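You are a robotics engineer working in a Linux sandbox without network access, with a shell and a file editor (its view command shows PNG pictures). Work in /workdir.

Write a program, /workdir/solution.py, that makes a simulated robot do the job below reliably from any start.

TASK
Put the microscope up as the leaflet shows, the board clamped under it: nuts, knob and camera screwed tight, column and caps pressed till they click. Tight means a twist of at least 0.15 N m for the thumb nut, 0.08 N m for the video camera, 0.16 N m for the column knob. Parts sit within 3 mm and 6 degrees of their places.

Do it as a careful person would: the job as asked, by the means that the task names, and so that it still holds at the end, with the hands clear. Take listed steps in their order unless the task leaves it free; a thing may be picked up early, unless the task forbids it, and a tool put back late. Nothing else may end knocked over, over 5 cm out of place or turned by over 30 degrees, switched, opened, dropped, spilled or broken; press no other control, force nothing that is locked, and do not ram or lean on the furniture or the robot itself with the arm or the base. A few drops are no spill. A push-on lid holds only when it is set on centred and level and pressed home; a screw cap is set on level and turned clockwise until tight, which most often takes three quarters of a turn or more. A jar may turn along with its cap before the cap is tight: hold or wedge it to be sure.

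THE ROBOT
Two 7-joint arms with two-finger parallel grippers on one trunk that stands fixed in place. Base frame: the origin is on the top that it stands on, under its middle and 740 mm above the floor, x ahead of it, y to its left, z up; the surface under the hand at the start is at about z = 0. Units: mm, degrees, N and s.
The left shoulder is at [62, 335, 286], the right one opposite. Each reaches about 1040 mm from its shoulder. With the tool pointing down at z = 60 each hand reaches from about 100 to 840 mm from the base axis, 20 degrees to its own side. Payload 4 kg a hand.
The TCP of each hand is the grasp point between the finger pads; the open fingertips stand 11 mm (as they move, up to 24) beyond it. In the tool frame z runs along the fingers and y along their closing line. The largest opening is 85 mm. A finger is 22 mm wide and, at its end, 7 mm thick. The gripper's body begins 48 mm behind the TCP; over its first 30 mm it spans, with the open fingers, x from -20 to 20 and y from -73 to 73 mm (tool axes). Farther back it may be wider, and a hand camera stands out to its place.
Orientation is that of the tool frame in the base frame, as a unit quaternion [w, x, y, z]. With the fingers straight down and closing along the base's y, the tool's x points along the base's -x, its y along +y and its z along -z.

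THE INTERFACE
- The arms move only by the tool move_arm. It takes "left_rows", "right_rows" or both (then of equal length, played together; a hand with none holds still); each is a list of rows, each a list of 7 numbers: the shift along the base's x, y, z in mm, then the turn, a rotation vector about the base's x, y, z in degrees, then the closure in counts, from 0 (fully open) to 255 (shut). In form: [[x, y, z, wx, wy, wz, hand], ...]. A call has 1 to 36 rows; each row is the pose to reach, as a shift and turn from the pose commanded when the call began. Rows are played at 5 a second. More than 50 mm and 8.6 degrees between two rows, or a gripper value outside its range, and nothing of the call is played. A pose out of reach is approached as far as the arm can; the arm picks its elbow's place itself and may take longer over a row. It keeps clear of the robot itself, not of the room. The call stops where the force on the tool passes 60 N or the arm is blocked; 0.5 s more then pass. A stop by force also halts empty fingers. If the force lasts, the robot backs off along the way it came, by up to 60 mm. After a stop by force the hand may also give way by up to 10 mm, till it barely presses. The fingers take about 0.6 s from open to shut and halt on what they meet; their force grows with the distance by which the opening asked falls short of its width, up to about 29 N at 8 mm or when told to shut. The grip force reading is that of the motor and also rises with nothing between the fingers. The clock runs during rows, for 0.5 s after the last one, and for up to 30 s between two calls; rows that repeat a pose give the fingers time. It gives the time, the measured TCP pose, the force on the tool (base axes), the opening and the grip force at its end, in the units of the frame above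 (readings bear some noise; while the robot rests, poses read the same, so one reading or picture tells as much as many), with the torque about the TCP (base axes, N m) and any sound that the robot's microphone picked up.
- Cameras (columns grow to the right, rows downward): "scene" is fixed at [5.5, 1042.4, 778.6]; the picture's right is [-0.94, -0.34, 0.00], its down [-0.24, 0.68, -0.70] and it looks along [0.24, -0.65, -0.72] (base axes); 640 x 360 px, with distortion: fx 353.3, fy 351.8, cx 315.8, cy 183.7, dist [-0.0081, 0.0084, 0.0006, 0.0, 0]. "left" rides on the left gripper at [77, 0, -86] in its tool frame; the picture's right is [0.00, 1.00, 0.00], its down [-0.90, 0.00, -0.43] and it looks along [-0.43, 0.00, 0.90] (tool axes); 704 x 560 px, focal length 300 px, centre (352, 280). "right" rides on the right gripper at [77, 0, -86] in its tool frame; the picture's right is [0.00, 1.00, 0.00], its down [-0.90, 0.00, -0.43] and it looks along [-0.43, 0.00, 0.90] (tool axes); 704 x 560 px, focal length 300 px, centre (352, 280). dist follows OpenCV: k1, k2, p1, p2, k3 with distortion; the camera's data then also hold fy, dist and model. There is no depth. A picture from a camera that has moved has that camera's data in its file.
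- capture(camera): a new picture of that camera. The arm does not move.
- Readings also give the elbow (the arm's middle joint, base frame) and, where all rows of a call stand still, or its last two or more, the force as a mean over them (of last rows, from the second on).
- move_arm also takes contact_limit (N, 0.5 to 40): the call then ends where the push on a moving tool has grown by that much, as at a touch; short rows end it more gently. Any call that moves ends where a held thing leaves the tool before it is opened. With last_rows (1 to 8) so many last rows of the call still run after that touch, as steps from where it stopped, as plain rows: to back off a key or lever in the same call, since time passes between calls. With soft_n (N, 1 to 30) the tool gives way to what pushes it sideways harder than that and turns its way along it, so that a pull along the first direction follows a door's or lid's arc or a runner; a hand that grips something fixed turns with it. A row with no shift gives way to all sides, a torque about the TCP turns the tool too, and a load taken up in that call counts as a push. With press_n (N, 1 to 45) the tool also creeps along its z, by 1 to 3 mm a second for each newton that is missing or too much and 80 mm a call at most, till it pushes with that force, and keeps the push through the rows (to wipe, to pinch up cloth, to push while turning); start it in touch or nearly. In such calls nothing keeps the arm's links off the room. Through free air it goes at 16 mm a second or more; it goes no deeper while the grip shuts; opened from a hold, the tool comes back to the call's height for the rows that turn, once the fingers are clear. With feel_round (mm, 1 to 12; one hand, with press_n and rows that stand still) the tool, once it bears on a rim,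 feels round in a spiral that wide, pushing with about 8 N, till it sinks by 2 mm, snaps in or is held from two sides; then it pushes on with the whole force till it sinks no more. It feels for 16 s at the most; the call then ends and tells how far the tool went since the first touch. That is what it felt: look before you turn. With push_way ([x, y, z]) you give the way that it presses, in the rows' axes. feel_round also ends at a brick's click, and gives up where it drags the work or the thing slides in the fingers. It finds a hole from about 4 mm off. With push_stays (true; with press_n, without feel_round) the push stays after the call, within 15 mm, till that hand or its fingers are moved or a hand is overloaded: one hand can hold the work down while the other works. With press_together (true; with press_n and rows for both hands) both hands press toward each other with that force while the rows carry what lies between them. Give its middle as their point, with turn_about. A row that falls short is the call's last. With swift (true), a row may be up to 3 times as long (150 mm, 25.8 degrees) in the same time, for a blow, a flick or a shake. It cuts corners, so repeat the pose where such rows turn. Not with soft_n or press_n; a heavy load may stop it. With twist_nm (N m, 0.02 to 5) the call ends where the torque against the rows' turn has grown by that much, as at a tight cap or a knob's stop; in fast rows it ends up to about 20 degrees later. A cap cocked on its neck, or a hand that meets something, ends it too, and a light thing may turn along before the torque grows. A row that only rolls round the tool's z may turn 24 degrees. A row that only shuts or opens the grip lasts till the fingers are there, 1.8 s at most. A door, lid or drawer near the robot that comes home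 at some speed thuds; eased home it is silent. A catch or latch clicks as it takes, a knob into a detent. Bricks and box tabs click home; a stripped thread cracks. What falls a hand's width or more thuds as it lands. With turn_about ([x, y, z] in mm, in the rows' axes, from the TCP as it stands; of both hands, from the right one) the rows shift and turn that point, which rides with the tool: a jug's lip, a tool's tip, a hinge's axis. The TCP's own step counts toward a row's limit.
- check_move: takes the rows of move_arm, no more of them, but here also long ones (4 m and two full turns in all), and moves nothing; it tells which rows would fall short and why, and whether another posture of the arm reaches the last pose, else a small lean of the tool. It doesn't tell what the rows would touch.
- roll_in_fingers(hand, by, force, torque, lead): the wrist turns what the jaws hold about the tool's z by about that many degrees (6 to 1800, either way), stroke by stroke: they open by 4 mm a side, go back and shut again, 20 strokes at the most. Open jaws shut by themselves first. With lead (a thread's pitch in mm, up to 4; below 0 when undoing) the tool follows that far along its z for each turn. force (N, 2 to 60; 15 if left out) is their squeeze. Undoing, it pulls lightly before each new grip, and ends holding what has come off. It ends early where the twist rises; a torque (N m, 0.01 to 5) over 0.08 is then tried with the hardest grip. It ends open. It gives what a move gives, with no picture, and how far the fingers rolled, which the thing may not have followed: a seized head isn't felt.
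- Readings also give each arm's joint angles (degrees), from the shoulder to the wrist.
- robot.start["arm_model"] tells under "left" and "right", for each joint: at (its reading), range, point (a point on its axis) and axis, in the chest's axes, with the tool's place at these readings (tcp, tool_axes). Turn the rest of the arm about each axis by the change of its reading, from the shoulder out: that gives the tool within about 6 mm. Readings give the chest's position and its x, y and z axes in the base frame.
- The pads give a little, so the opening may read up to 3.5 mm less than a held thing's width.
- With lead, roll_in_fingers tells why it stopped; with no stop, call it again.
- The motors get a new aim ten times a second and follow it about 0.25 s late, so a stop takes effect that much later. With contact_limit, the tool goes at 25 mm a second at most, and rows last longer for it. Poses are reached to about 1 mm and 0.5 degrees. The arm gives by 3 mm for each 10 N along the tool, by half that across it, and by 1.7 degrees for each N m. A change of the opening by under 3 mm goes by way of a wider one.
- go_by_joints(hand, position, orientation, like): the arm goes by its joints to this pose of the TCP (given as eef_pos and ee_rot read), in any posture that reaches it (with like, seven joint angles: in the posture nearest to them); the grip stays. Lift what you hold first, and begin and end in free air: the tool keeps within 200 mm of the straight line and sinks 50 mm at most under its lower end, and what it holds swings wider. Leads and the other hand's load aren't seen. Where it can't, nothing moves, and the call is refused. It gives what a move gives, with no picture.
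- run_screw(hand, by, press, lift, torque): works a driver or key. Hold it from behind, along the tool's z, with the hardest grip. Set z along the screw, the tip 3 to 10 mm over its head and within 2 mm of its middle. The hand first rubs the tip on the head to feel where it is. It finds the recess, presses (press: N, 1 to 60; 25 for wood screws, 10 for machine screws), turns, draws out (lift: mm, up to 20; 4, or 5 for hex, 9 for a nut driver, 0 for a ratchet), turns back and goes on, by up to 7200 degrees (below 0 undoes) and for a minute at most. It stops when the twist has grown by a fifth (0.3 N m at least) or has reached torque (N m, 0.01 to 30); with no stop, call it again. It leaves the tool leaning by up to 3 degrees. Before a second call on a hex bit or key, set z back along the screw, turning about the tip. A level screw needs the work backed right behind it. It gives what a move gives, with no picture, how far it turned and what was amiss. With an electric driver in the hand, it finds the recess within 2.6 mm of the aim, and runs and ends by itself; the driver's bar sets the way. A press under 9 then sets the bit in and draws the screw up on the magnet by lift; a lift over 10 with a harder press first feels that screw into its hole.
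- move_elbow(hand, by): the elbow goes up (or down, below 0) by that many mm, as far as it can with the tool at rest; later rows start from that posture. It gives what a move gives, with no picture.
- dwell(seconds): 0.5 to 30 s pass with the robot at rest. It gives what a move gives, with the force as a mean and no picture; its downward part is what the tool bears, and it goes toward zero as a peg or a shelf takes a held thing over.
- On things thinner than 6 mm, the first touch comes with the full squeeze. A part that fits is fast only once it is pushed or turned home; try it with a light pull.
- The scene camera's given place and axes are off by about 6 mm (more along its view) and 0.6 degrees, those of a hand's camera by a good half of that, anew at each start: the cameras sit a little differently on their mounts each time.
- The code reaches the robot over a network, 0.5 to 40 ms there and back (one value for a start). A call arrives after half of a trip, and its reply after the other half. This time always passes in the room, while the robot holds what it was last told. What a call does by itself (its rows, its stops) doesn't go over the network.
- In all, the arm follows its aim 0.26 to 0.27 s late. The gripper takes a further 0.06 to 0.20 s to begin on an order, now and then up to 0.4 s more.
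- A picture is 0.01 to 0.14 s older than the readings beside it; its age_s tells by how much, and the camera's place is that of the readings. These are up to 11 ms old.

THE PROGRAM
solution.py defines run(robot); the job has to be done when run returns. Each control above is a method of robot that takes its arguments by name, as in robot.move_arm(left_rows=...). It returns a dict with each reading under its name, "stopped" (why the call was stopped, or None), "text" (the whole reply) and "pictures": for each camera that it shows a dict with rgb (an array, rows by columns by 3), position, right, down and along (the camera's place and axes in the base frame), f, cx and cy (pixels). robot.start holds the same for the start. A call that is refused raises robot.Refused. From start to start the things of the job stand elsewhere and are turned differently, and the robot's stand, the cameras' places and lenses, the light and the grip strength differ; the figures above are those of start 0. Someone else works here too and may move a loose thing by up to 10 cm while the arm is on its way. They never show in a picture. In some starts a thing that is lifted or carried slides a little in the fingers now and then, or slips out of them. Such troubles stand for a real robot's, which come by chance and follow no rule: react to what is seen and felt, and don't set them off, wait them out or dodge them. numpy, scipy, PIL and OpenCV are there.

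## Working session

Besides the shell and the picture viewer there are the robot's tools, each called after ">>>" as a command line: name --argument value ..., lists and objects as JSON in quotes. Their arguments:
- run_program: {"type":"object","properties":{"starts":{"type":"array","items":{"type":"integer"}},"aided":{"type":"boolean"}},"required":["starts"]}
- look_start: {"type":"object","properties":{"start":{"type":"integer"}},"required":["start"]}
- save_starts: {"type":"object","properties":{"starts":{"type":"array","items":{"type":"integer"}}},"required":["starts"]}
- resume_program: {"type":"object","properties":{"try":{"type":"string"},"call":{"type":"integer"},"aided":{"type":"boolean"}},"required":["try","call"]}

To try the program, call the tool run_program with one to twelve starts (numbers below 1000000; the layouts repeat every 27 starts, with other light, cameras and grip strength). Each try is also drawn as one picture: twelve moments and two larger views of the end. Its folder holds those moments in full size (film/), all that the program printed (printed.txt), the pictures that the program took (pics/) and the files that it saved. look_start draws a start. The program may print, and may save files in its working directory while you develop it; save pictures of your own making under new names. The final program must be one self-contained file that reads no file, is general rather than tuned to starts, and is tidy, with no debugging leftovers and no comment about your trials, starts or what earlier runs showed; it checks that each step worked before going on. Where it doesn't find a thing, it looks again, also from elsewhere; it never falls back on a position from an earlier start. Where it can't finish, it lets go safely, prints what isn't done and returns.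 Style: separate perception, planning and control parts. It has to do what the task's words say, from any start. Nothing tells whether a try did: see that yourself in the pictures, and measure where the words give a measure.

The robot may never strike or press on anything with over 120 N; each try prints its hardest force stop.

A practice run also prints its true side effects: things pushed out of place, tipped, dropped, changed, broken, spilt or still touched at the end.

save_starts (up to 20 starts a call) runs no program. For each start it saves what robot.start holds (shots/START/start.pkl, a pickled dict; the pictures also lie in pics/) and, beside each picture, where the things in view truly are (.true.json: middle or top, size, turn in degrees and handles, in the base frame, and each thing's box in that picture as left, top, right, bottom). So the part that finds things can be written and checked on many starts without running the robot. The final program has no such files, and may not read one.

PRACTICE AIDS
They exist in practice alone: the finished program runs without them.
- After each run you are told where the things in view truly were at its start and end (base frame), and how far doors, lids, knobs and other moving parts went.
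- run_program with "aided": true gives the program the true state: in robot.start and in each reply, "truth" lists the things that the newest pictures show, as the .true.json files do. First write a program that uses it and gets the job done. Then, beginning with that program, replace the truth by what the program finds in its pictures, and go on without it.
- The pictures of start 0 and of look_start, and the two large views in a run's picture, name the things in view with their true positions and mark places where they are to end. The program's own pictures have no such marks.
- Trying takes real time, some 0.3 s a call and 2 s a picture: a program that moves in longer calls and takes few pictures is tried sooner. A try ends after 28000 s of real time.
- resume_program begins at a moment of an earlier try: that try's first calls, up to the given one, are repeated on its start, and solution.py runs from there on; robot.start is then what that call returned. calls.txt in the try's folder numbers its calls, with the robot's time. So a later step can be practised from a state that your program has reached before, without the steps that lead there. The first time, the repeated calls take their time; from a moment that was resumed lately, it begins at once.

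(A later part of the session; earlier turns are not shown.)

View /workdir/view/ov0.png

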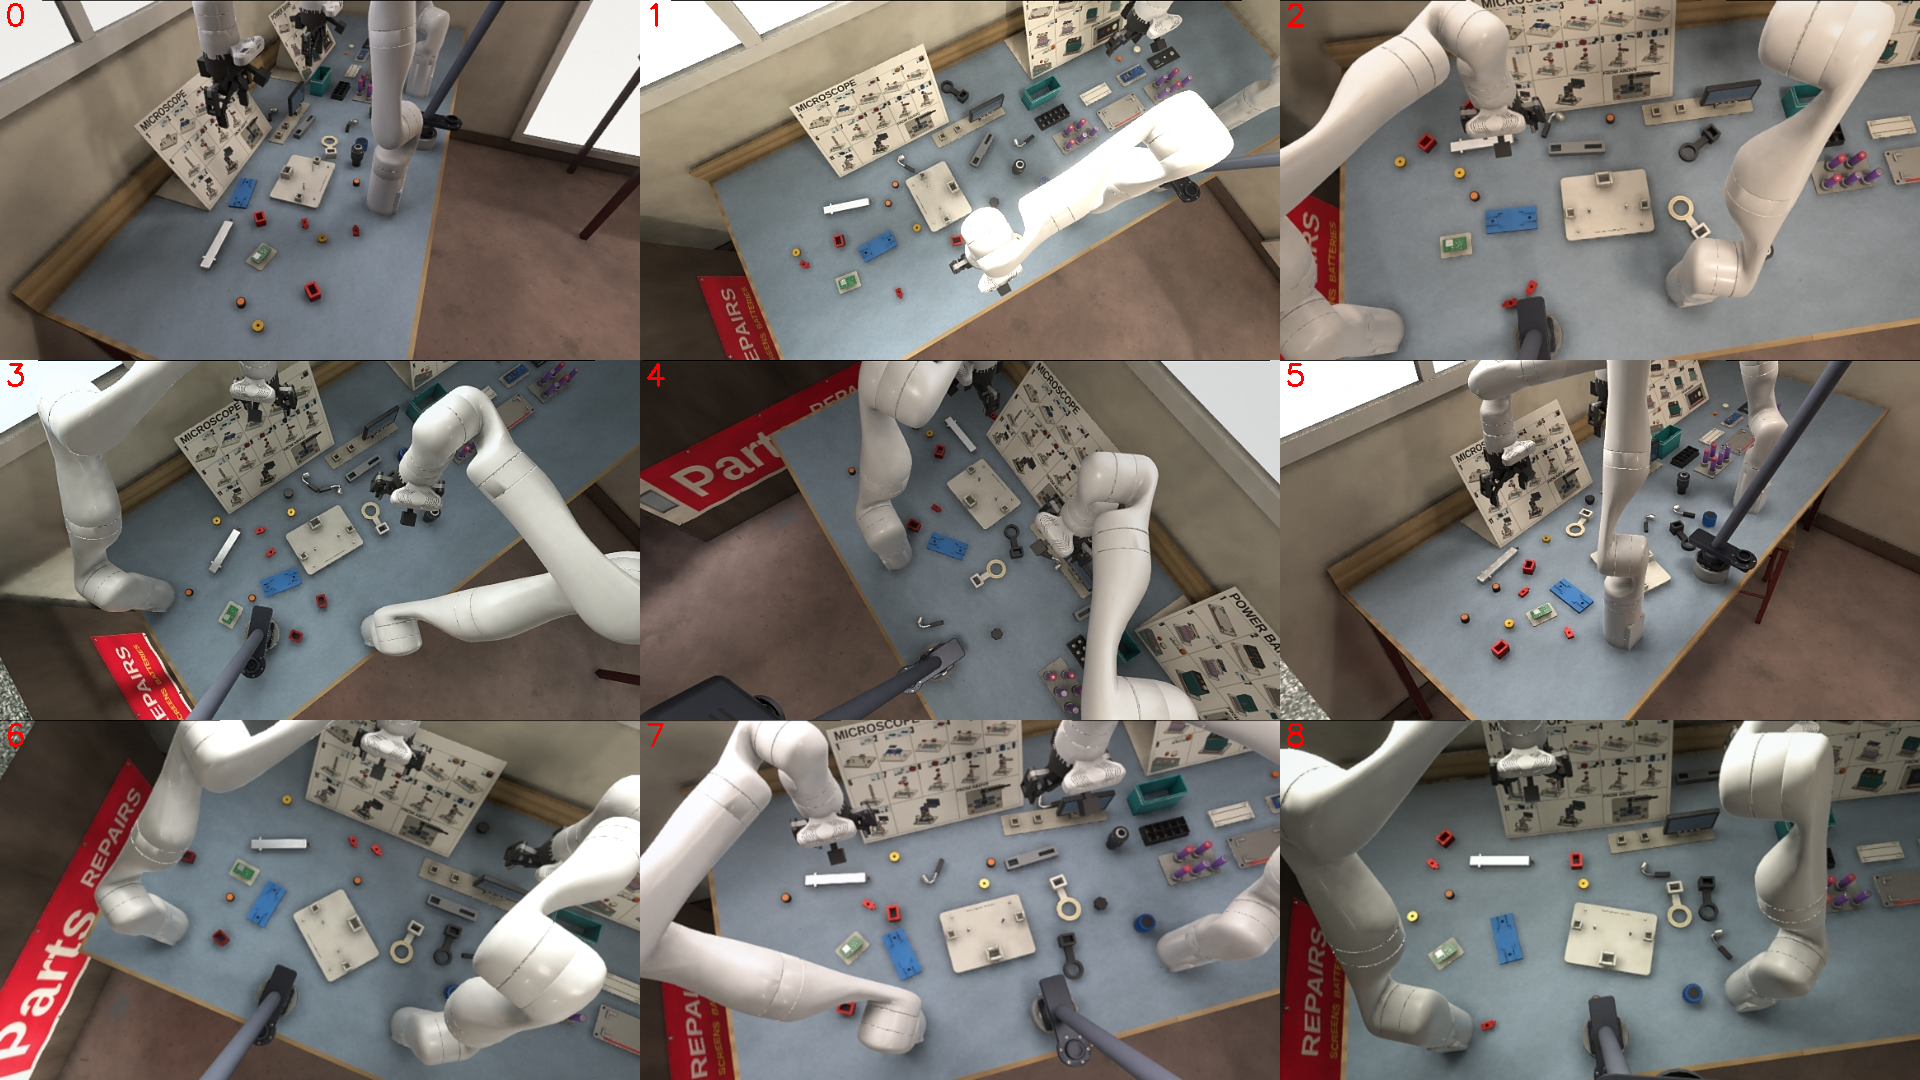

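View /workdir/view/ov1.png

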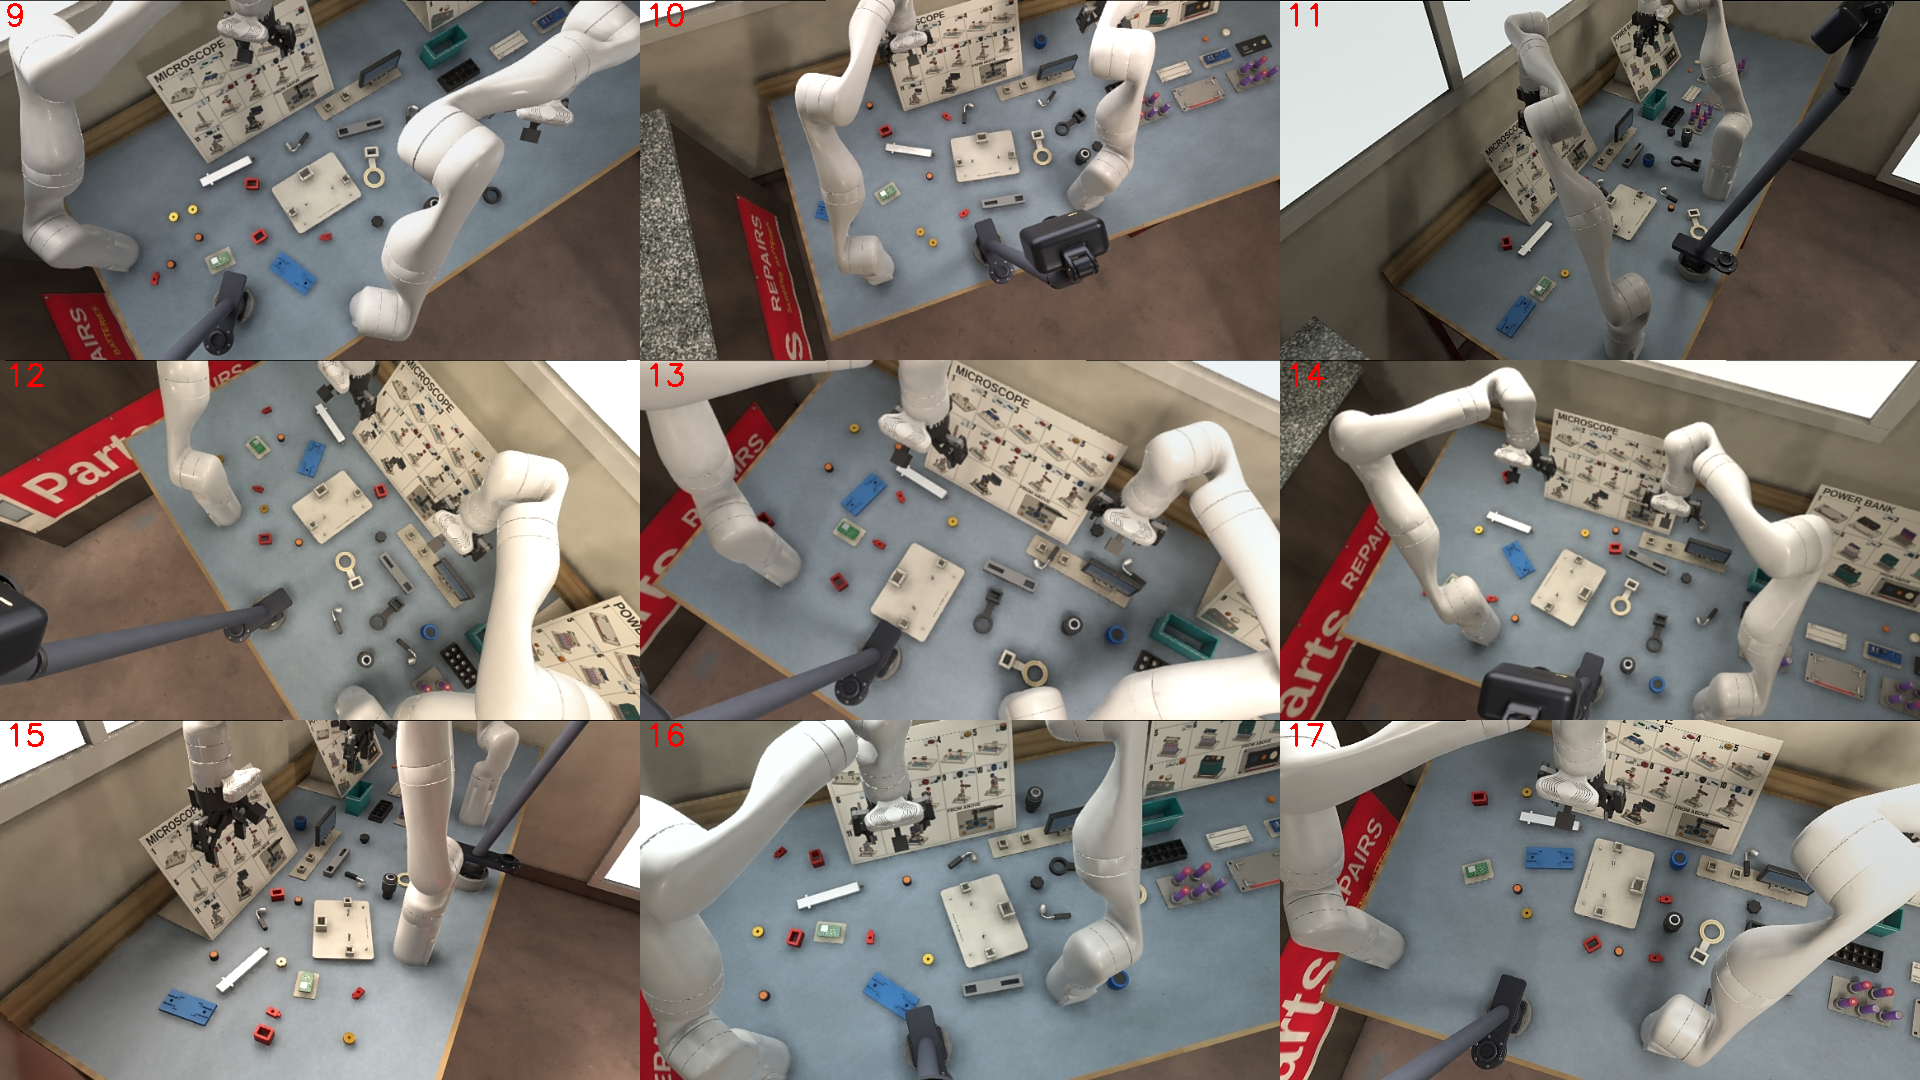

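View /workdir/view/ov2.png

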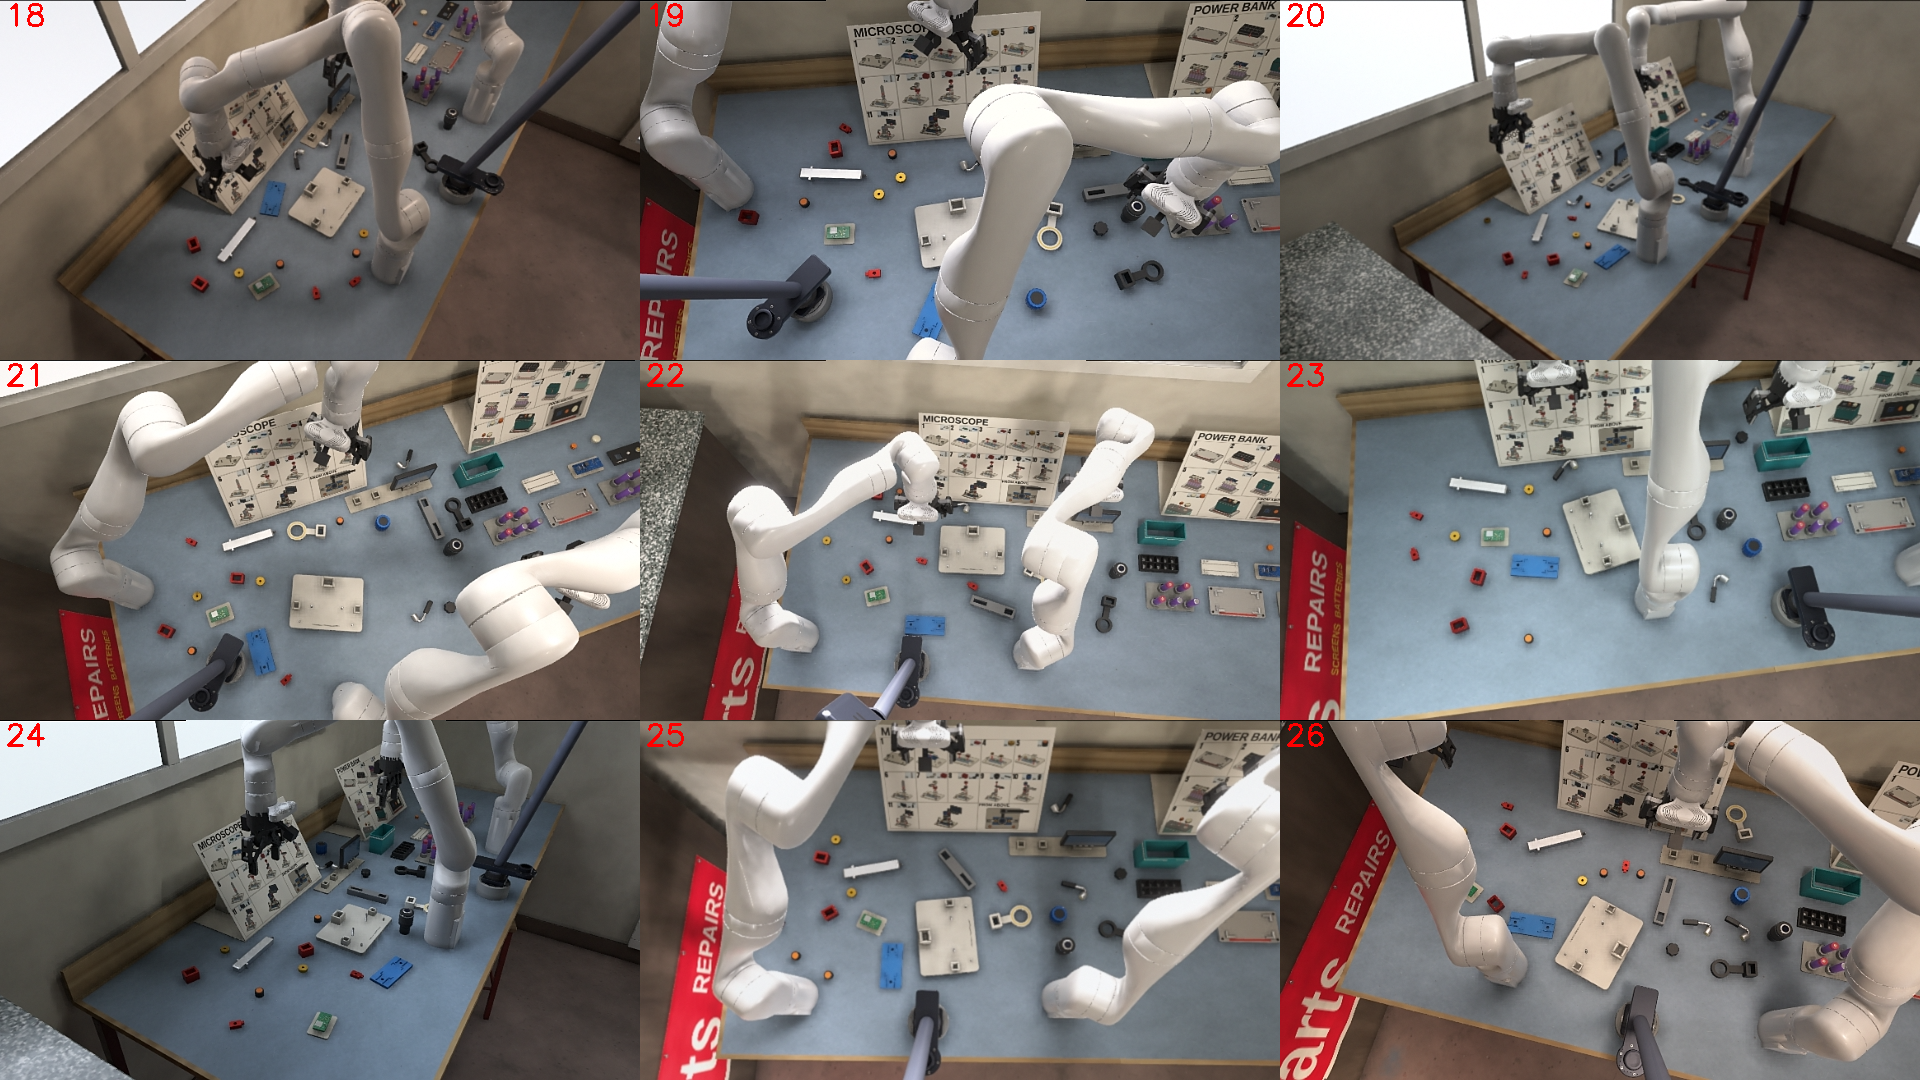

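```bash
cd /workdir; cat > dev/xlib.py <<'E'
import numpy as np, time, pickle
from scipy.spatial.transform import Rotation as Rot
def qR(q): return Rot.from_quat([q[1],q[2],q[3],q[0]]).as_matrix()
def Rq(R):
    q=Rot.from_matrix(R).as_quat(); return [float(q[3]),float(q[0]),float(q[1]),float(q[2])]
def rv(v): return Rot.from_rotvec(np.radians(v)).as_matrix()
DOWN=np.diag([-1.,1,-1])
class X:
    def __init__(s,robot):
        s.r=robot; s.last=robot.start
        s.p={h:np.array(s.last[h+'_eef_pos'],float) for h in('left','right')}
        s.R={h:qR(s.last[h+'_ee_rot']) for h in('left','right')}
        s.g={'left':0,'right':0}
    def sync(s,h):
        s.p[h]=np.array(s.last[h+'_eef_pos'],float); s.R[h]=qR(s.last[h+'_ee_rot'])
    def go(s,h,p=None,R=None,g=None,step=40,astep=8,hold=0,quiet=False,**kw):
        p=s.p[h] if p is None else np.array(p,float); R=s.R[h] if R is None else R
        if g is not None: s.g[h]=g
        d=p-s.p[h]; w=np.degrees(Rot.from_matrix(R@s.R[h].T).as_rotvec())
        n=int(max(1,np.ceil(np.linalg.norm(d)/step),np.ceil(np.linalg.norm(w)/astep)))
        rows=[[*map(float,d*k/n),*map(float,w*k/n),s.g[h]] for k in list(range(1,n+1))+[n]*hold]
        t=time.time()
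        r=s.r.move_arm(**{h+'_rows':rows},**kw); s.last=r
        s.p[h]=p; s.R[h]=R
        e=np.array(r[h+'_eef_pos'])-p
        ea=np.degrees(Rot.from_matrix(qR(r[h+'_ee_rot'])@R.T).as_rotvec())
        if not quiet: print(h,'n',n,'to',p.round(1),'err',e.round(2),ea.round(2),'F',r[h+'_force'],'T',r[h+'_torque'],'op',r[h+'_opening'],'q',r[h+'_joint angles'],'stop',r['stopped'],'pics',list(r.get('pictures',{})),'t',r['time_s'],'wall %.2f'%(time.time()-t))
        if r['stopped']: s.sync(h)
        return r
    def cap(s,c):
        t=time.time(); r=s.r.capture(camera=c); print('cap',c,'wall %.2f'%(time.time()-t)); return r
E
cat dev/xlib.py > solution.py; cat >> solution.py <<'E'
def run(robot):
    print([a for a in dir(robot) if not a.startswith('_')])
    x=X(robot)
    n=np.array([-np.sin(np.radians(59)),0,np.cos(np.radians(59))]); up=np.array([n[2],0,-n[0]])
    R=rv([0,-45,0])@DOWN
    r=x.go('left',[404,479,336],R)
    print(r['text'])
    seen={}
    for v,ys in ((235,(470,390,310,230,150)),(150,(150,230,310,390,470)),(65,(460,310,160))):
        for y in ys:
            c=np.array([523.7,y,0])+up*v+n*150
            x.go('left',c-R@np.array([77,0,-86.]),R)
            r=x.cap('left')
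    print(r['text'], list(r))
    x.go('left',[330,310,300],R); x.cap('left')
    x.go('left',[330,310,200],DOWN)
    for p in ([350,325,100],[450,600,60],[330,740,60],[240,520,60]):
        x.go('left',p,DOWN); r=x.cap('left')
        for t in r['truth']: print(t)
    x.go('left',[350,520,250],DOWN)
    for p in ([260,120,130],[250,-80,100],[420,0,160]):
        x.go('right',p,DOWN); r=x.cap('right')
        for t in r['truth']: print(t)
E
```

```text
(no output)
```

>>> run_program --starts '[0]' --aided true

```text
start 0: the program ran to its end; ended at 35 s after 45 calls; force stops 1, the hardest at 65 N; side effects: none; picture: runs/004_start0/film.png
truly, at the start (base frame, mm): microscope foot middle [308.0, 325.0, 20.0], turned -88.0 degrees; stage plate middle [462.0, 434.0, 6.0], turned -79.0 degrees; logic board middle [310.0, 616.0, 15.0], turned -103.0 degrees; board clamp middle [106.0, 454.0, 5.0], turned 111.0 degrees; column spacer middle [365.0, 513.0, 12.0], turned -51.0 degrees; board clamp middle [243.0, 482.0, 5.0], turned -58.0 degrees; column spacer middle [152.0, 667.0, 12.0], turned 135.0 degrees; ring light middle [285.0, 141.0, 12.0], turned 22.0 degrees; lens arm middle [154.0, -110.0, 15.0], turned -70.0 degrees; zoom lens middle [178.0, 191.0, 38.0], turned -157.0 degrees; screen bracket middle [406.0, 66.0, 10.0], turned -96.0 degrees; small screen middle [472.0, -19.0, 55.0], turned -90.0 degrees; side lamp middle [246.0, 0.0, 8.0], turned 6.0 degrees; side lamp middle [548.0, 32.0, 8.0], turned 25.0 degrees; thumb nut middle [236.0, 783.0, 7.0], turned -12.0 degrees; dimmer cap middle [153.0, 279.0, 8.0], turned 154.0 degrees
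truly, at the end (base frame, mm): microscope foot middle [308.0, 325.0, 20.0], turned -88.0 degrees; stage plate middle [462.0, 434.0, 6.0], turned -79.0 degrees; logic board middle [310.0, 616.0, 15.0], turned -103.0 degrees; board clamp middle [106.0, 454.0, 5.0], turned 111.0 degrees; column spacer middle [365.0, 513.0, 12.0], turned -51.0 degrees; board clamp middle [243.0, 482.0, 5.0], turned -58.0 degrees; column spacer middle [152.0, 667.0, 12.0], turned 135.0 degrees; ring light middle [285.0, 141.0, 12.0], turned 22.0 degrees; lens arm middle [154.0, -110.0, 15.0], turned -70.0 degrees; zoom lens middle [178.0, 191.0, 38.0], turned -157.0 degrees; screen bracket middle [406.0, 66.0, 10.0], turned -96.0 degrees; small screen middle [472.0, -19.0, 55.0], turned -90.0 degrees; side lamp middle [246.0, 0.0, 8.0], turned 6.0 degrees; side lamp middle [548.0, 32.0, 8.0], turned 25.0 degrees; thumb nut middle [236.0, 783.0, 7.0], turned -12.0 degrees; dimmer cap middle [153.0, 279.0, 8.0], turned 154.0 degrees
tre': [153.0, 279.0, 8.0], 'size': [22.0, 22.0, 16.0], 'yaw': 154.0, 'tilt': 0, 'foot_top_z': [0.0, 16.0]}
right n 5 to [420.   0. 160.] err [ 0.9 -0.9  0.1] [0.   0.11 0.  ] F [-0.1, 0.1, -0.5] T [0.01, -0.02, 0.05] op 85.2 q [42.5, 32.3, 0.6, 90.7, -0.4, 57.1, 138.2] stop None pics [] t 34.8 wall 1.34
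cap right wall 1.38
{'name': 'microscope foot', 'centre': [308.0, 325.0, 20.0], 'size': [200.0, 150.0, 40.0], 'yaw': -88.0, 'tilt': 0, 'foot_top_z': [0.0, 40.0]}
{'name': 'stage plate', 'centre': [462.0, 434.0, 6.0], 'size': [116.0, 54.0, 12.0], 'yaw': -79.0, 'tilt': 0, 'foot_top_z': [0.0, 12.0]}
{'name': 'logic board', 'centre': [310.0, 616.0, 15.0], 'size': [52.0, 28.0, 5.0], 'yaw': -103.0, 'tilt': 0, 'foot_top_z': [12.0, 17.0]}
{'name': 'board clamp', 'centre': [106.0, 454.0, 5.0], 'size': [33.0, 16.0, 10.0], 'yaw': 111.0, 'tilt': 0, 'foot_top_z': [0.0, 10.0]}
{'name': 'column spacer', 'centre': [365.0, 513.0, 12.0], 'size': [36.0, 28.0, 24.0], 'yaw': -51.0, 'tilt': 0, 'foot_top_z': [0.0, 24.0]}
{'name': 'board clamp', 'centre': [243.0, 482.0, 5.0], 'size': [33.0, 16.0, 10.0], 'yaw': -58.0, 'tilt': 0, 'foot_top_z': [0.0, 10.0]}
{'name': 'column spacer', 'centre': [152.0, 667.0, 12.0], 'size': [36.0, 28.0, 24.0], 'yaw': 135.0, 'tilt': 0, 'foot_top_z': [0.0, 24.0]}
{'name': 'ring light', 'centre': [285.0, 141.0, 12.0], 'size': [58.0, 113.0, 24.0], 'yaw': 22.0, 'tilt': 0, 'foot_top_z': [0.0, 24.0]}
{'name': 'lens arm', 'centre': [154.0, -110.0, 15.0], 'size': [46.0, 107.0, 30.0], 'yaw': -70.0, 'tilt': 0, 'foot_top_z': [0.0, 30.0]}
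{'name': 'zoom lens', 'centre': [178.0, 191.0, 38.0], 'size': [40.0, 40.0, 76.0], 'yaw': -157.0, 'tilt': 0, 'foot_top_z': [0.0, 76.0]}
{'name': 'screen bracket', 'centre': [406.0, 66.0, 10.0], 'size': [134.0, 28.0, 20.0], 'yaw': -96.0, 'tilt': 0, 'foot_top_z': [0.0, 20.0]}
{'name': 'small screen', 'centre': [472.0, -19.0, 55.0], 'size': [128.0, 14.0, 96.0], 'yaw': -90.0, 'tilt': 0, 'foot_top_z': [7.0, 103.0]}
{'name': 'side lamp', 'centre': [246.0, 0.0, 8.0], 'size': [39.0, 18.0, 74.0], 'yaw': 6.0, 'tilt': 88, 'foot_top_z': [-3.0, 19.0]}
{'name': 'side lamp', 'centre': [548.0, 32.0, 8.0], 'size': [39.0, 18.0, 74.0], 'yaw': 25.0, 'tilt': 88, 'foot_top_z': [-3.0, 19.0]}
{'name': 'thumb nut', 'centre': [236.0, 783.0, 7.0], 'size': [25.0, 25.0, 13.0], 'yaw': -12.0, 'tilt': 0, 'foot_top_z': [0.0, 13.0]}
{'name': 'dimmer cap', 'centre': [153.0, 279.0, 8.0], 'size': [22.0, 22.0, 16.0], 'yaw': 154.0, 'tilt': 0, 'foot_top_z': [0.0, 16.0]}
```

```bash
cd /workdir; grep -v "^{'name" runs/004_start0/printed.txt | cut -c1-330; ls runs/004_start0 runs/004_start0/*/; head -20 runs/004_start0/calls.txt | cut -c1-200
```

```text
['Refused', 'start']
left n 6 to [404. 479. 336.] err [0.5 0.4 0.5] [-0.17 -0.13 -0.19] F [-0.5, 0.7, 0.2] T [0.0, 0.0, -0.03] op 85.2 q [26.5, -27.0, 50.8, 129.9, 1.0, 26.7, -151.7] stop None pics [] t 1.8 wall 1.44
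time_s: 1.8
left_eef_pos: [404.5, 479.4, 336.5]
left_ee_rot: [0.384, 0.001, 0.924, -0.002]
left_force: [-0.5, 0.7, 0.2]
left_torque: [0.0, 0.0, -0.03]
left_opening: 85.2
left_grip_force: 0.0
left_joint angles: [26.5, -27.0, 50.8, 129.9, 1.0, 26.7, -151.7]
left_elbow: [-104.1, 419.8, 662.9]
right_eef_pos: [371.8, 57.3, 280.0]
right_ee_rot: [0.0, 0.0, 1.0, 0.0]
right_force: [0.3, 0.1, 0.4]
right_torque: [-0.04, -0.01, -0.03]
right_opening: 85.2
right_grip_force: 0.0
right_joint angles: [51.9, 27.0, 1.4, 76.2, -0.6, 76.9, 129.5]
right_elbow: [178.2, -181.0, 658.7]
left joints allow a turn about the tool's z of: [360.0, -70.0]
chest position: [0.1, -0.4, 285.9]
chest axes: [[1.0, 0.0, 0.0], [0.0, 1.0, 0.0], [0.0, 0.0, 1.0]]
left n 6 to [631.4 470.  272.3] err [ 0.78 -0.6  -2.33] [-0.23  0.08 -0.34] F [0.2, 0.4, -0.1] T [0.0, -0.01, -0.04] op 85.2 q [124.6, -22.3, 139.8, 110.9, -12.6, 9.6, -145.2] stop None pics [] t 4.1 wall 1.78
cap left wall 1.43
left n 2 to [631.4 390.  272.3] err [ 0.38  0.3  -1.23] [-0.11 -0.03 -0.04] F [0.4, -0.7, 0.1] T [-0.02, 0.04, -0.04] op 85.2 q [145.7, -17.1, 154.1, 114.5, -13.5, 5.9, -154.9] stop None pics [] t 5.2 wall 0.94
cap left wall 1.98
left n 2 to [631.4 310.  272.3] err [-1.12  7.4  -1.33] [-0.15 -0.03  0.06] F [0.8, 0.2, 0.2] T [-0.01, 0.01, 0.02] op 85.2 q [175.1, -15.1, 176.6, 115.0, -6.8, 4.9, -171.6] stop None pics [] t 6.5 wall 1.12
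cap left wall 1.30
left n 2 to [631.4 230.  272.3] err [-1.82 74.7  -1.13] [-0.52 -0.03 -0.84] F [-0.6, -0.2, -0.1] T [0.01, -0.03, 0.0] op 85.2 q [175.8, -15.1, 175.8, 115.1, -3.6, 4.7, -175.3] stop None pics [] t 7.3 wall 0.61
cap left wall 1.54
left n 2 to [631.4 150.  272.3] err [ -1.72 155.    -1.23] [-0.52 -0.03 -0.84] F [0.6, 0.0, -0.5] T [-0.04, -0.02, 0.02] op 85.2 q [175.7, -15.1, 175.8, 115.1, -3.6, 4.7, -175.2] stop None pics [] t 8.1 wall 0.67
cap left wall 1.52
left n 3 to [587.6 150.  199.5] err [ -2.94 157.1   -2.97] [-0.52 -0.18 -0.84] F [0.1, -0.3, 0.3] T [-0.01, 0.0, 0.0] op 85.2 q [163.5, -20.4, 160.8, 129.5, -18.9, -15.0, -157.9] stop None pics [] t 9.4 wall 1.05
cap left wall 1.51
left n 2 to [587.6 230.  199.5] err [-1.740e+00  1.555e+02 -7.000e-02] [-0.58 -0.07 -0.99] F [-0.2, 1.0, -0.7] T [-0.03, 0.02, -0.03] op 85.2 q [138.7, -22.4, 147.1, 128.4, -1.1, -11.4, -162.8] stop None pics [] t 10.3 wall 0.75
cap left wall 1.78
left n 2 to [587.6 310.  199.5] err [ -0.54 156.4   -3.57] [-0.58 -0.07 -0.99] F [-0.3, 0.3, -0.2] T [-0.05, -0.04, 0.0] op 85.2 q [117.3, -29.4, 133.7, 124.3, -2.2, -6.7, -148.7] stop None pics [] t 11.3 wall 0.80
cap left wall 1.20
left n 2 to [587.6 390.  199.5] err [ -1.64 155.9   -2.57] [-0.52 -0.18 -0.84] F [-0.6, -0.1, 0.2] T [-0.05, -0.06, -0.04] op 85.2 q [105.0, -35.7, 128.4, 117.3, 1.9, 1.2, -142.6] stop None pics [] t 12.2 wall 0.89
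cap left wall 1.34
left n 2 to [587.6 470.  199.5] err [ -1.14 154.    -3.77] [-0.69 -0.07 -1.03] F [0.0, 0.5, 0.5] T [-0.01, 0.02, 0.0] op 85.2 q [98.4, -42.1, 126.5, 107.8, 4.2, 10.0, -136.4] stop None pics [] t 13.2 wall 0.78
cap left wall 1.34
left n 3 to [543.9 460.  126.6] err [ -2.16 154.    -3.11] [-0.48 -0.18 -0.94] F [-0.5, -0.9, -0.9] T [-0.05, -0.03, -0.02] op 85.2 q [95.0, -48.9, 128.7, 118.4, 6.7, -3.1, -130.9] stop None pics [] t 14.3 wall 0.97
cap left wall 1.43
left n 4 to [543.9 310.  126.6] err [ -2.16 155.7   -3.51] [-0.46 -0.18 -0.69] F [0.1, 0.4, -0.6] T [-0.01, 0.03, 0.0] op 85.2 q [116.0, -39.8, 136.0, 135.4, -1.4, -24.9, -141.2] stop None pics [] t 15.7 wall 1.11
cap left wall 1.92
left n 4 to [543.9 160.  126.6] err [ -2.16 155.9   -5.51] [-0.52 -0.03 -0.84] F [0.3, 0.7, 0.1] T [0.01, 0.0, -0.01] op 85.2 q [147.6, -37.2, 139.6, 141.7, -24.9, -42.1, -145.2] stop None pics [] t 17.2 wall 1.16
cap left wall 1.34
taken ['stopped', 'text', 'taken', 'truth', 'pictures']
left n 8 to [330. 310. 300.] err [ 183.7   25.9 -153.3] [-0.52 -0.18 -0.84] F [-0.1, 0.6, -0.6] T [0.01, 0.03, -0.03] op 85.2 q [157.9, -24.4, 162.7, 144.9, 0.7, -33.0, -170.9] stop None pics [] t 19.6 wall 1.97
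cap left wall 1.37
left n 6 to [330. 310. 200.] err [ 184.5   28.6 -152.6] [-2.18 -0.11 -0.57] F [-0.2, -0.4, -0.1] T [0.0, 0.0, 0.02] op 85.2 q [171.2, -39.7, 175.4, 104.3, 1.3, 36.3, -175.2] stop None pics [] t 21.6 wall 1.77
left n 3 to [350. 325. 100.] err [169.1  20.2 -81. ] [-1.49 -0.11 -0.46] F [-2.2, -1.0, 1.7] T [0.08, -0.02, 0.02] op 86.1 q [171.3, -43.3, 176.0, 104.1, 2.4, 32.7, -175.8] stop stopped in row 3 (left hand): the force on the tool passed its limit at 65 N (the readings are from after the stop); the commanded pose is now the measu
cap left wall 1.38
left n 7 to [450. 600.  60.] err [ 3.8 -1.  -1.5] [-0.46  0.   -0.11] F [0.3, 1.3, -0.5] T [-0.03, 0.02, -0.02] op 85.2 q [133.9, -41.2, 166.7, 99.2, 12.6, 41.4, -153.4] stop None pics [] t 24.6 wall 1.72
cap left wall 1.43
left n 5 to [330. 740.  60.] err [ 0.8 -1.4 -0.9] [-0.46  0.   -0.11] F [-0.2, 0.3, 0.3] T [-0.03, 0.0, 0.02] op 85.2 q [105.1, -44.0, 155.4, 96.6, 23.7, 45.0, -140.6] stop None pics [] t 26.2 wall 1.19
cap left wall 1.37
left n 6 to [240. 520.  60.] err [0.9 1.3 0. ] [-0.34  0.   -0.11] F [0.0, 0.1, -0.1] T [-0.06, 0.0, 0.01] op 85.2 q [112.4, -25.4, 159.9, 139.5, 27.0, 18.6, -156.3] stop None pics [] t 28.1 wall 1.48
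cap left wall 2.05
left n 6 to [350. 520. 250.] err [-2.   0.8 -0.4] [-0.34  0.11 -0.11] F [-0.3, 0.1, -0.1] T [0.0, 0.05, 0.02] op 85.2 q [108.8, -10.5, 140.6, 109.0, 7.2, 63.3, -150.9] stop None pics [] t 29.9 wall 1.34
right n 5 to [260. 120. 130.] err [-1.8  1.  -0.9] [-0.11 -0.11  0.  ] F [0.8, -0.1, 0.7] T [-0.02, -0.03, 0.02] op 85.2 q [66.0, 35.3, -0.3, 92.1, 0.4, 52.7, 113.5] stop None pics [] t 31.4 wall 1.19
cap right wall 1.51
right n 6 to [250. -80. 100.] err [-0.3 -1.4  0.3] [0.23 0.   0.  ] F [-0.5, -1.2, -0.3] T [0.04, -0.02, -0.03] op 85.2 q [50.6, 20.8, -2.2, 128.1, 1.3, 30.9, 126.4] stop None pics [] t 33.1 wall 1.32
cap right wall 2.00
right n 5 to [420.   0. 160.] err [ 0.9 -0.9  0.1] [0.   0.11 0.  ] F [-0.1, 0.1, -0.5] T [0.01, -0.02, 0.05] op 85.2 q [42.5, 32.3, 0.6, 90.7, -0.4, 57.1, 138.2] stop None pics [] t 34.8 wall 1.34
cap right wall 1.38
runs/004_start0:
calls.txt
film
film.png
pics
printed.txt
solution.py

runs/004_start0/film/:
00_0s.png
01_5s.png
02_5s.png
03_10s.png
04_16s.png
05_16s.png
06_22s.png
07_22s.png
08_28s.png
09_33s.png
10_33s.png
11_35s.png

runs/004_start0/pics/:
000_left.json
000_left.png
000_right.json
000_right.png
000_scene.json
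000_scene.png
003_left.json
003_left.png
006_left.json
006_left.png
008_left.json
008_left.png
010_left.json
010_left.png
012_left.json
012_left.png
014_left.json
014_left.png
017_left.json
017_left.png
019_left.json
019_left.png
021_left.json
021_left.png
023_left.json
023_left.png
025_left.json
025_left.png
028_left.json
028_left.png
030_left.json
030_left.png
032_left.json
032_left.png
036_left.json
036_left.png
038_left.json
038_left.png
040_left.json
040_left.png
043_left.json
043_left.png
046_right.json
046_right.png
049_right.json
049_right.png
051_right.json
051_right.png
1 1.8 s move_arm
2 4.1 s move_arm
3 4.1 s capture
4 5.2 s move_arm
5 5.2 s capture
6 6.5 s move_arm
7 6.6 s capture
8 7.3 s move_arm
9 7.3 s capture
10 8.1 s move_arm
11 8.1 s capture
12 9.4 s move_arm
13 9.4 s capture
14 10.3 s move_arm
15 10.3 s capture
16 11.3 s move_arm
17 11.3 s capture
18 12.2 s move_arm
19 12.2 s capture
20 13.2 s move_arm
```

View /workdir/runs/004_start0/film.png

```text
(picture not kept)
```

```bash
cd /workdir; cat > dev/mont.py <<'E'
import sys,cv2,numpy as np
# usage: mont.py out cols scale flip files...
out,cols,sc,flip=sys.argv[1],int(sys.argv[2]),float(sys.argv[3]),int(sys.argv[4])
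ims=[]
for f in sys.argv[5:]:
    crop=None
    if '@' in f: f,c=f.split('@'); crop=list(map(int,c.split(',')))
    im=cv2.imread(f)
    if crop: im=im[crop[1]:crop[3],crop[0]:crop[2]]
    if flip: im=im[::-1,::-1]
    im=cv2.resize(im,None,fx=sc,fy=sc,interpolation=cv2.INTER_CUBIC if sc>1 else cv2.INTER_AREA)
    cv2.putText(im,f.split('/')[-1][:-4],(3,14),0,.5,(0,255,255),1)
    ims.append(im)
H=max(i.shape[0] for i in ims);W=max(i.shape[1] for i in ims)
rows=(len(ims)+cols-1)//cols
M=np.zeros((rows*H,cols*W,3),np.uint8)
for k,i in enumerate(ims): M[k//cols*H:k//cols*H+i.shape[0],k%cols*W:k%cols*W+i.shape[1]]=i
cv2.imwrite(out,M)
E
P=runs/004_start0/pics; python3 dev/mont.py view/a.png 2 1.4 1 $P/003_left.png $P/006_left.png $P/008_left.png $P/014_left.png
```

```text
(no output)
```

View /workdir/view/a.png

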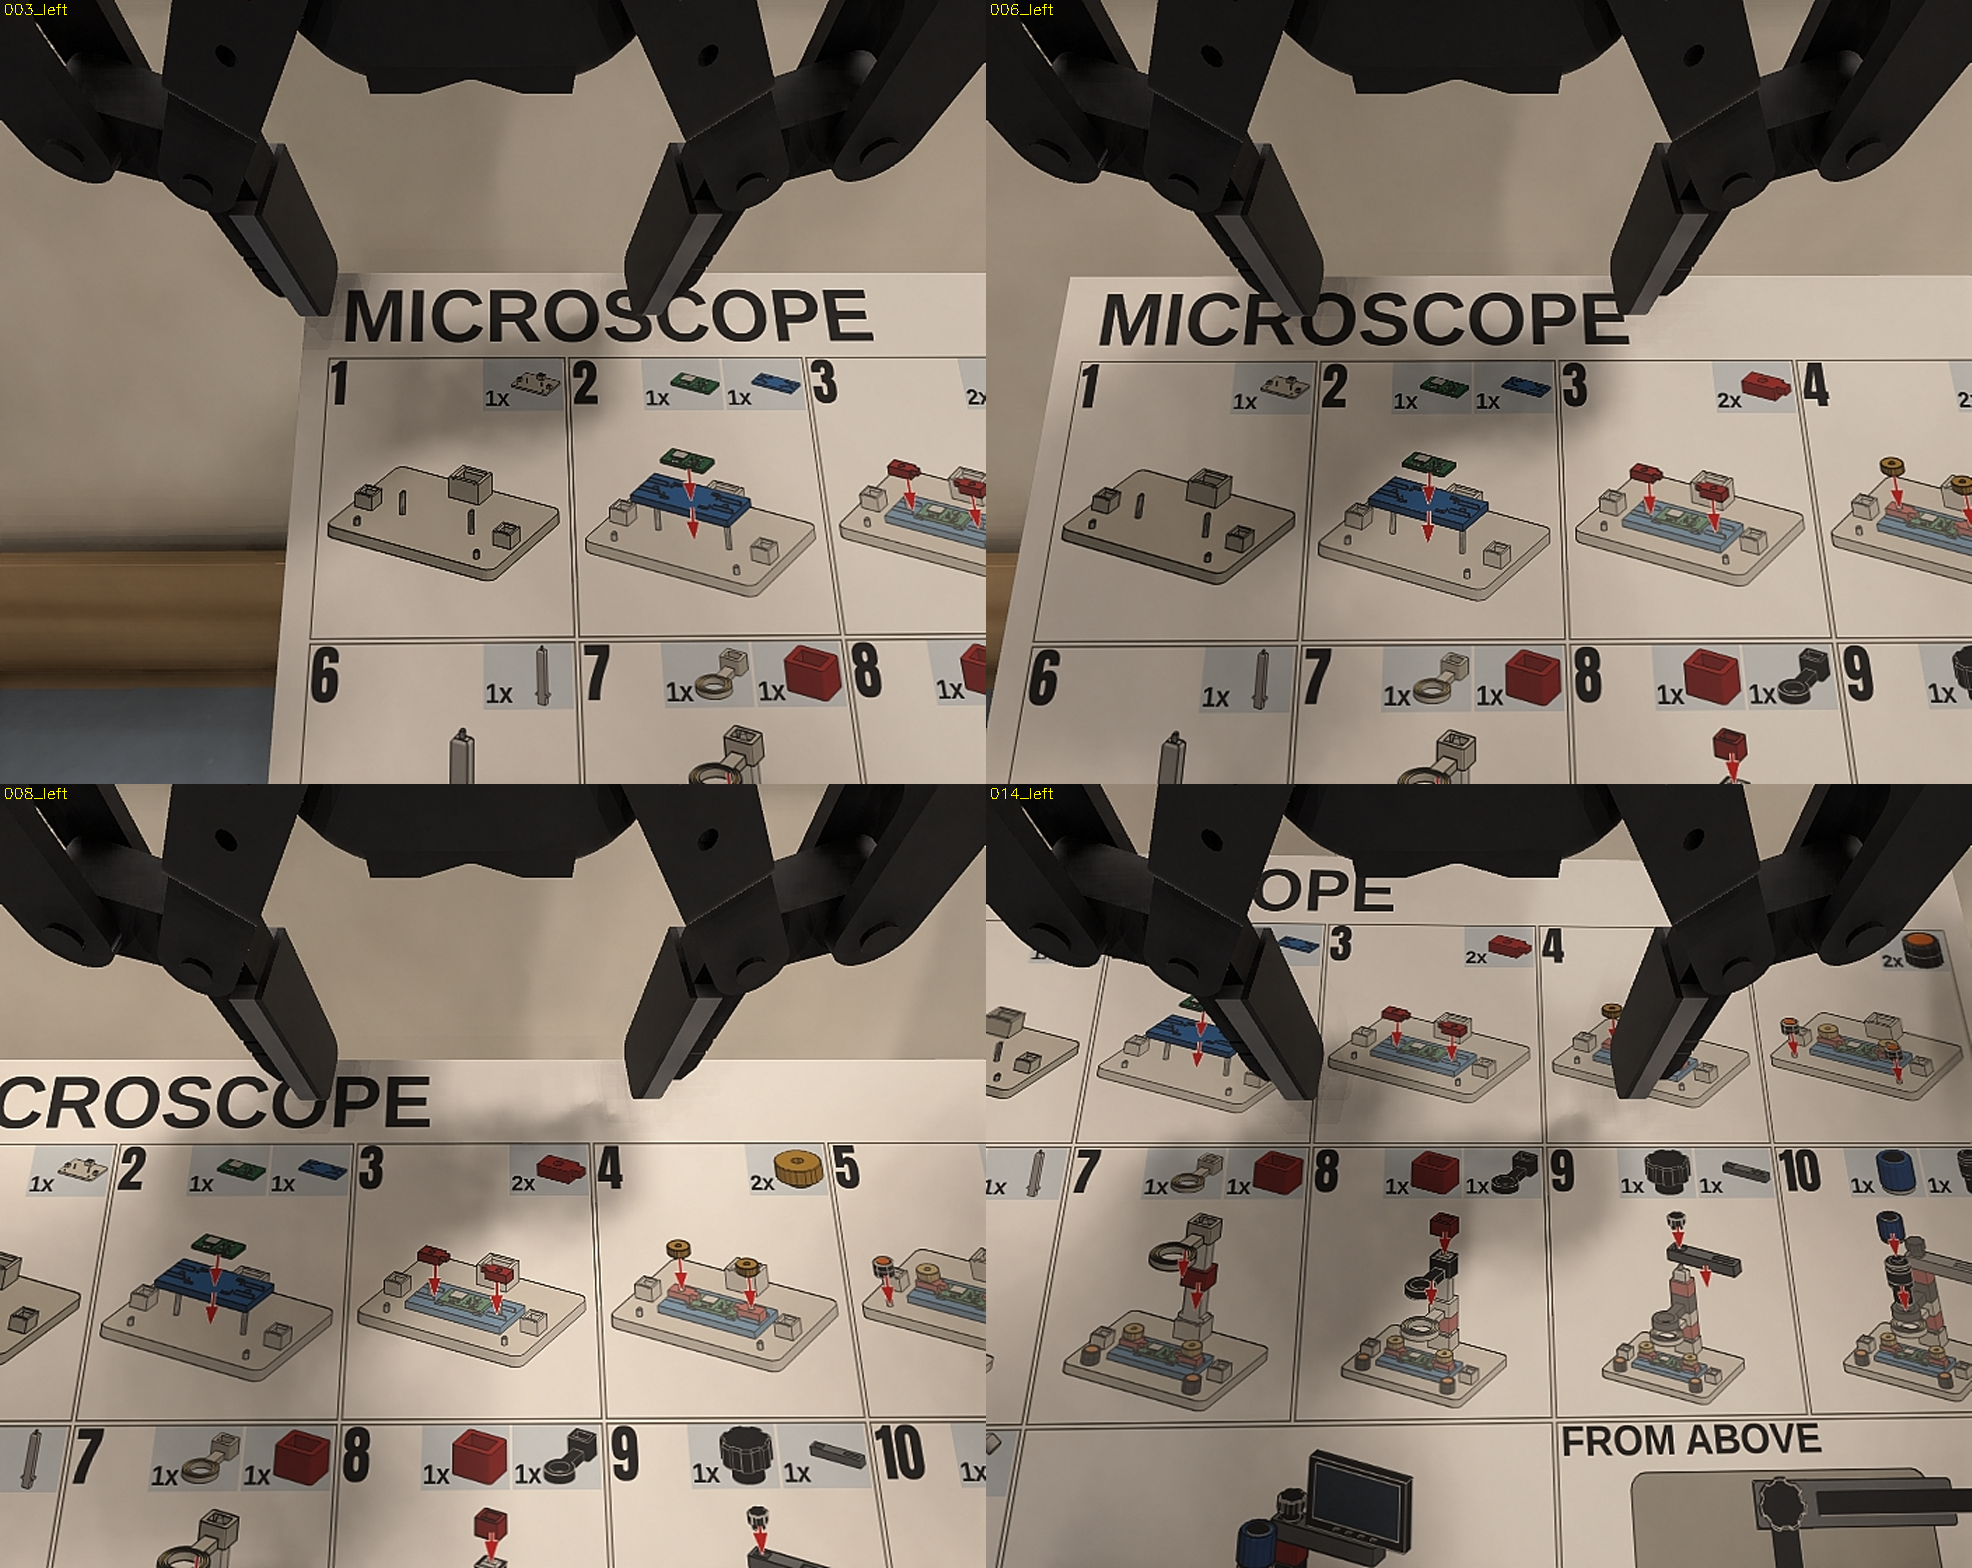

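```bash
cd /workdir; P=runs/004_start0/pics; python3 dev/mont.py view/a.png 2 1.4 1 $P/028_left.png $P/030_left.png $P/017_left.png $P/032_left.png;  python3 dev/mont.py view/b.png 2 1.4 0 $P/038_left.png@0,0,704,360 $P/040_left.png@0,0,704,360 $P/043_left.png@0,0,704,360 $P/046_right.png@0,0,704,360 $P/049_right.png@0,0,704,360 $P/051_right.png@0,100,704,460
```

```text
(no output)
```

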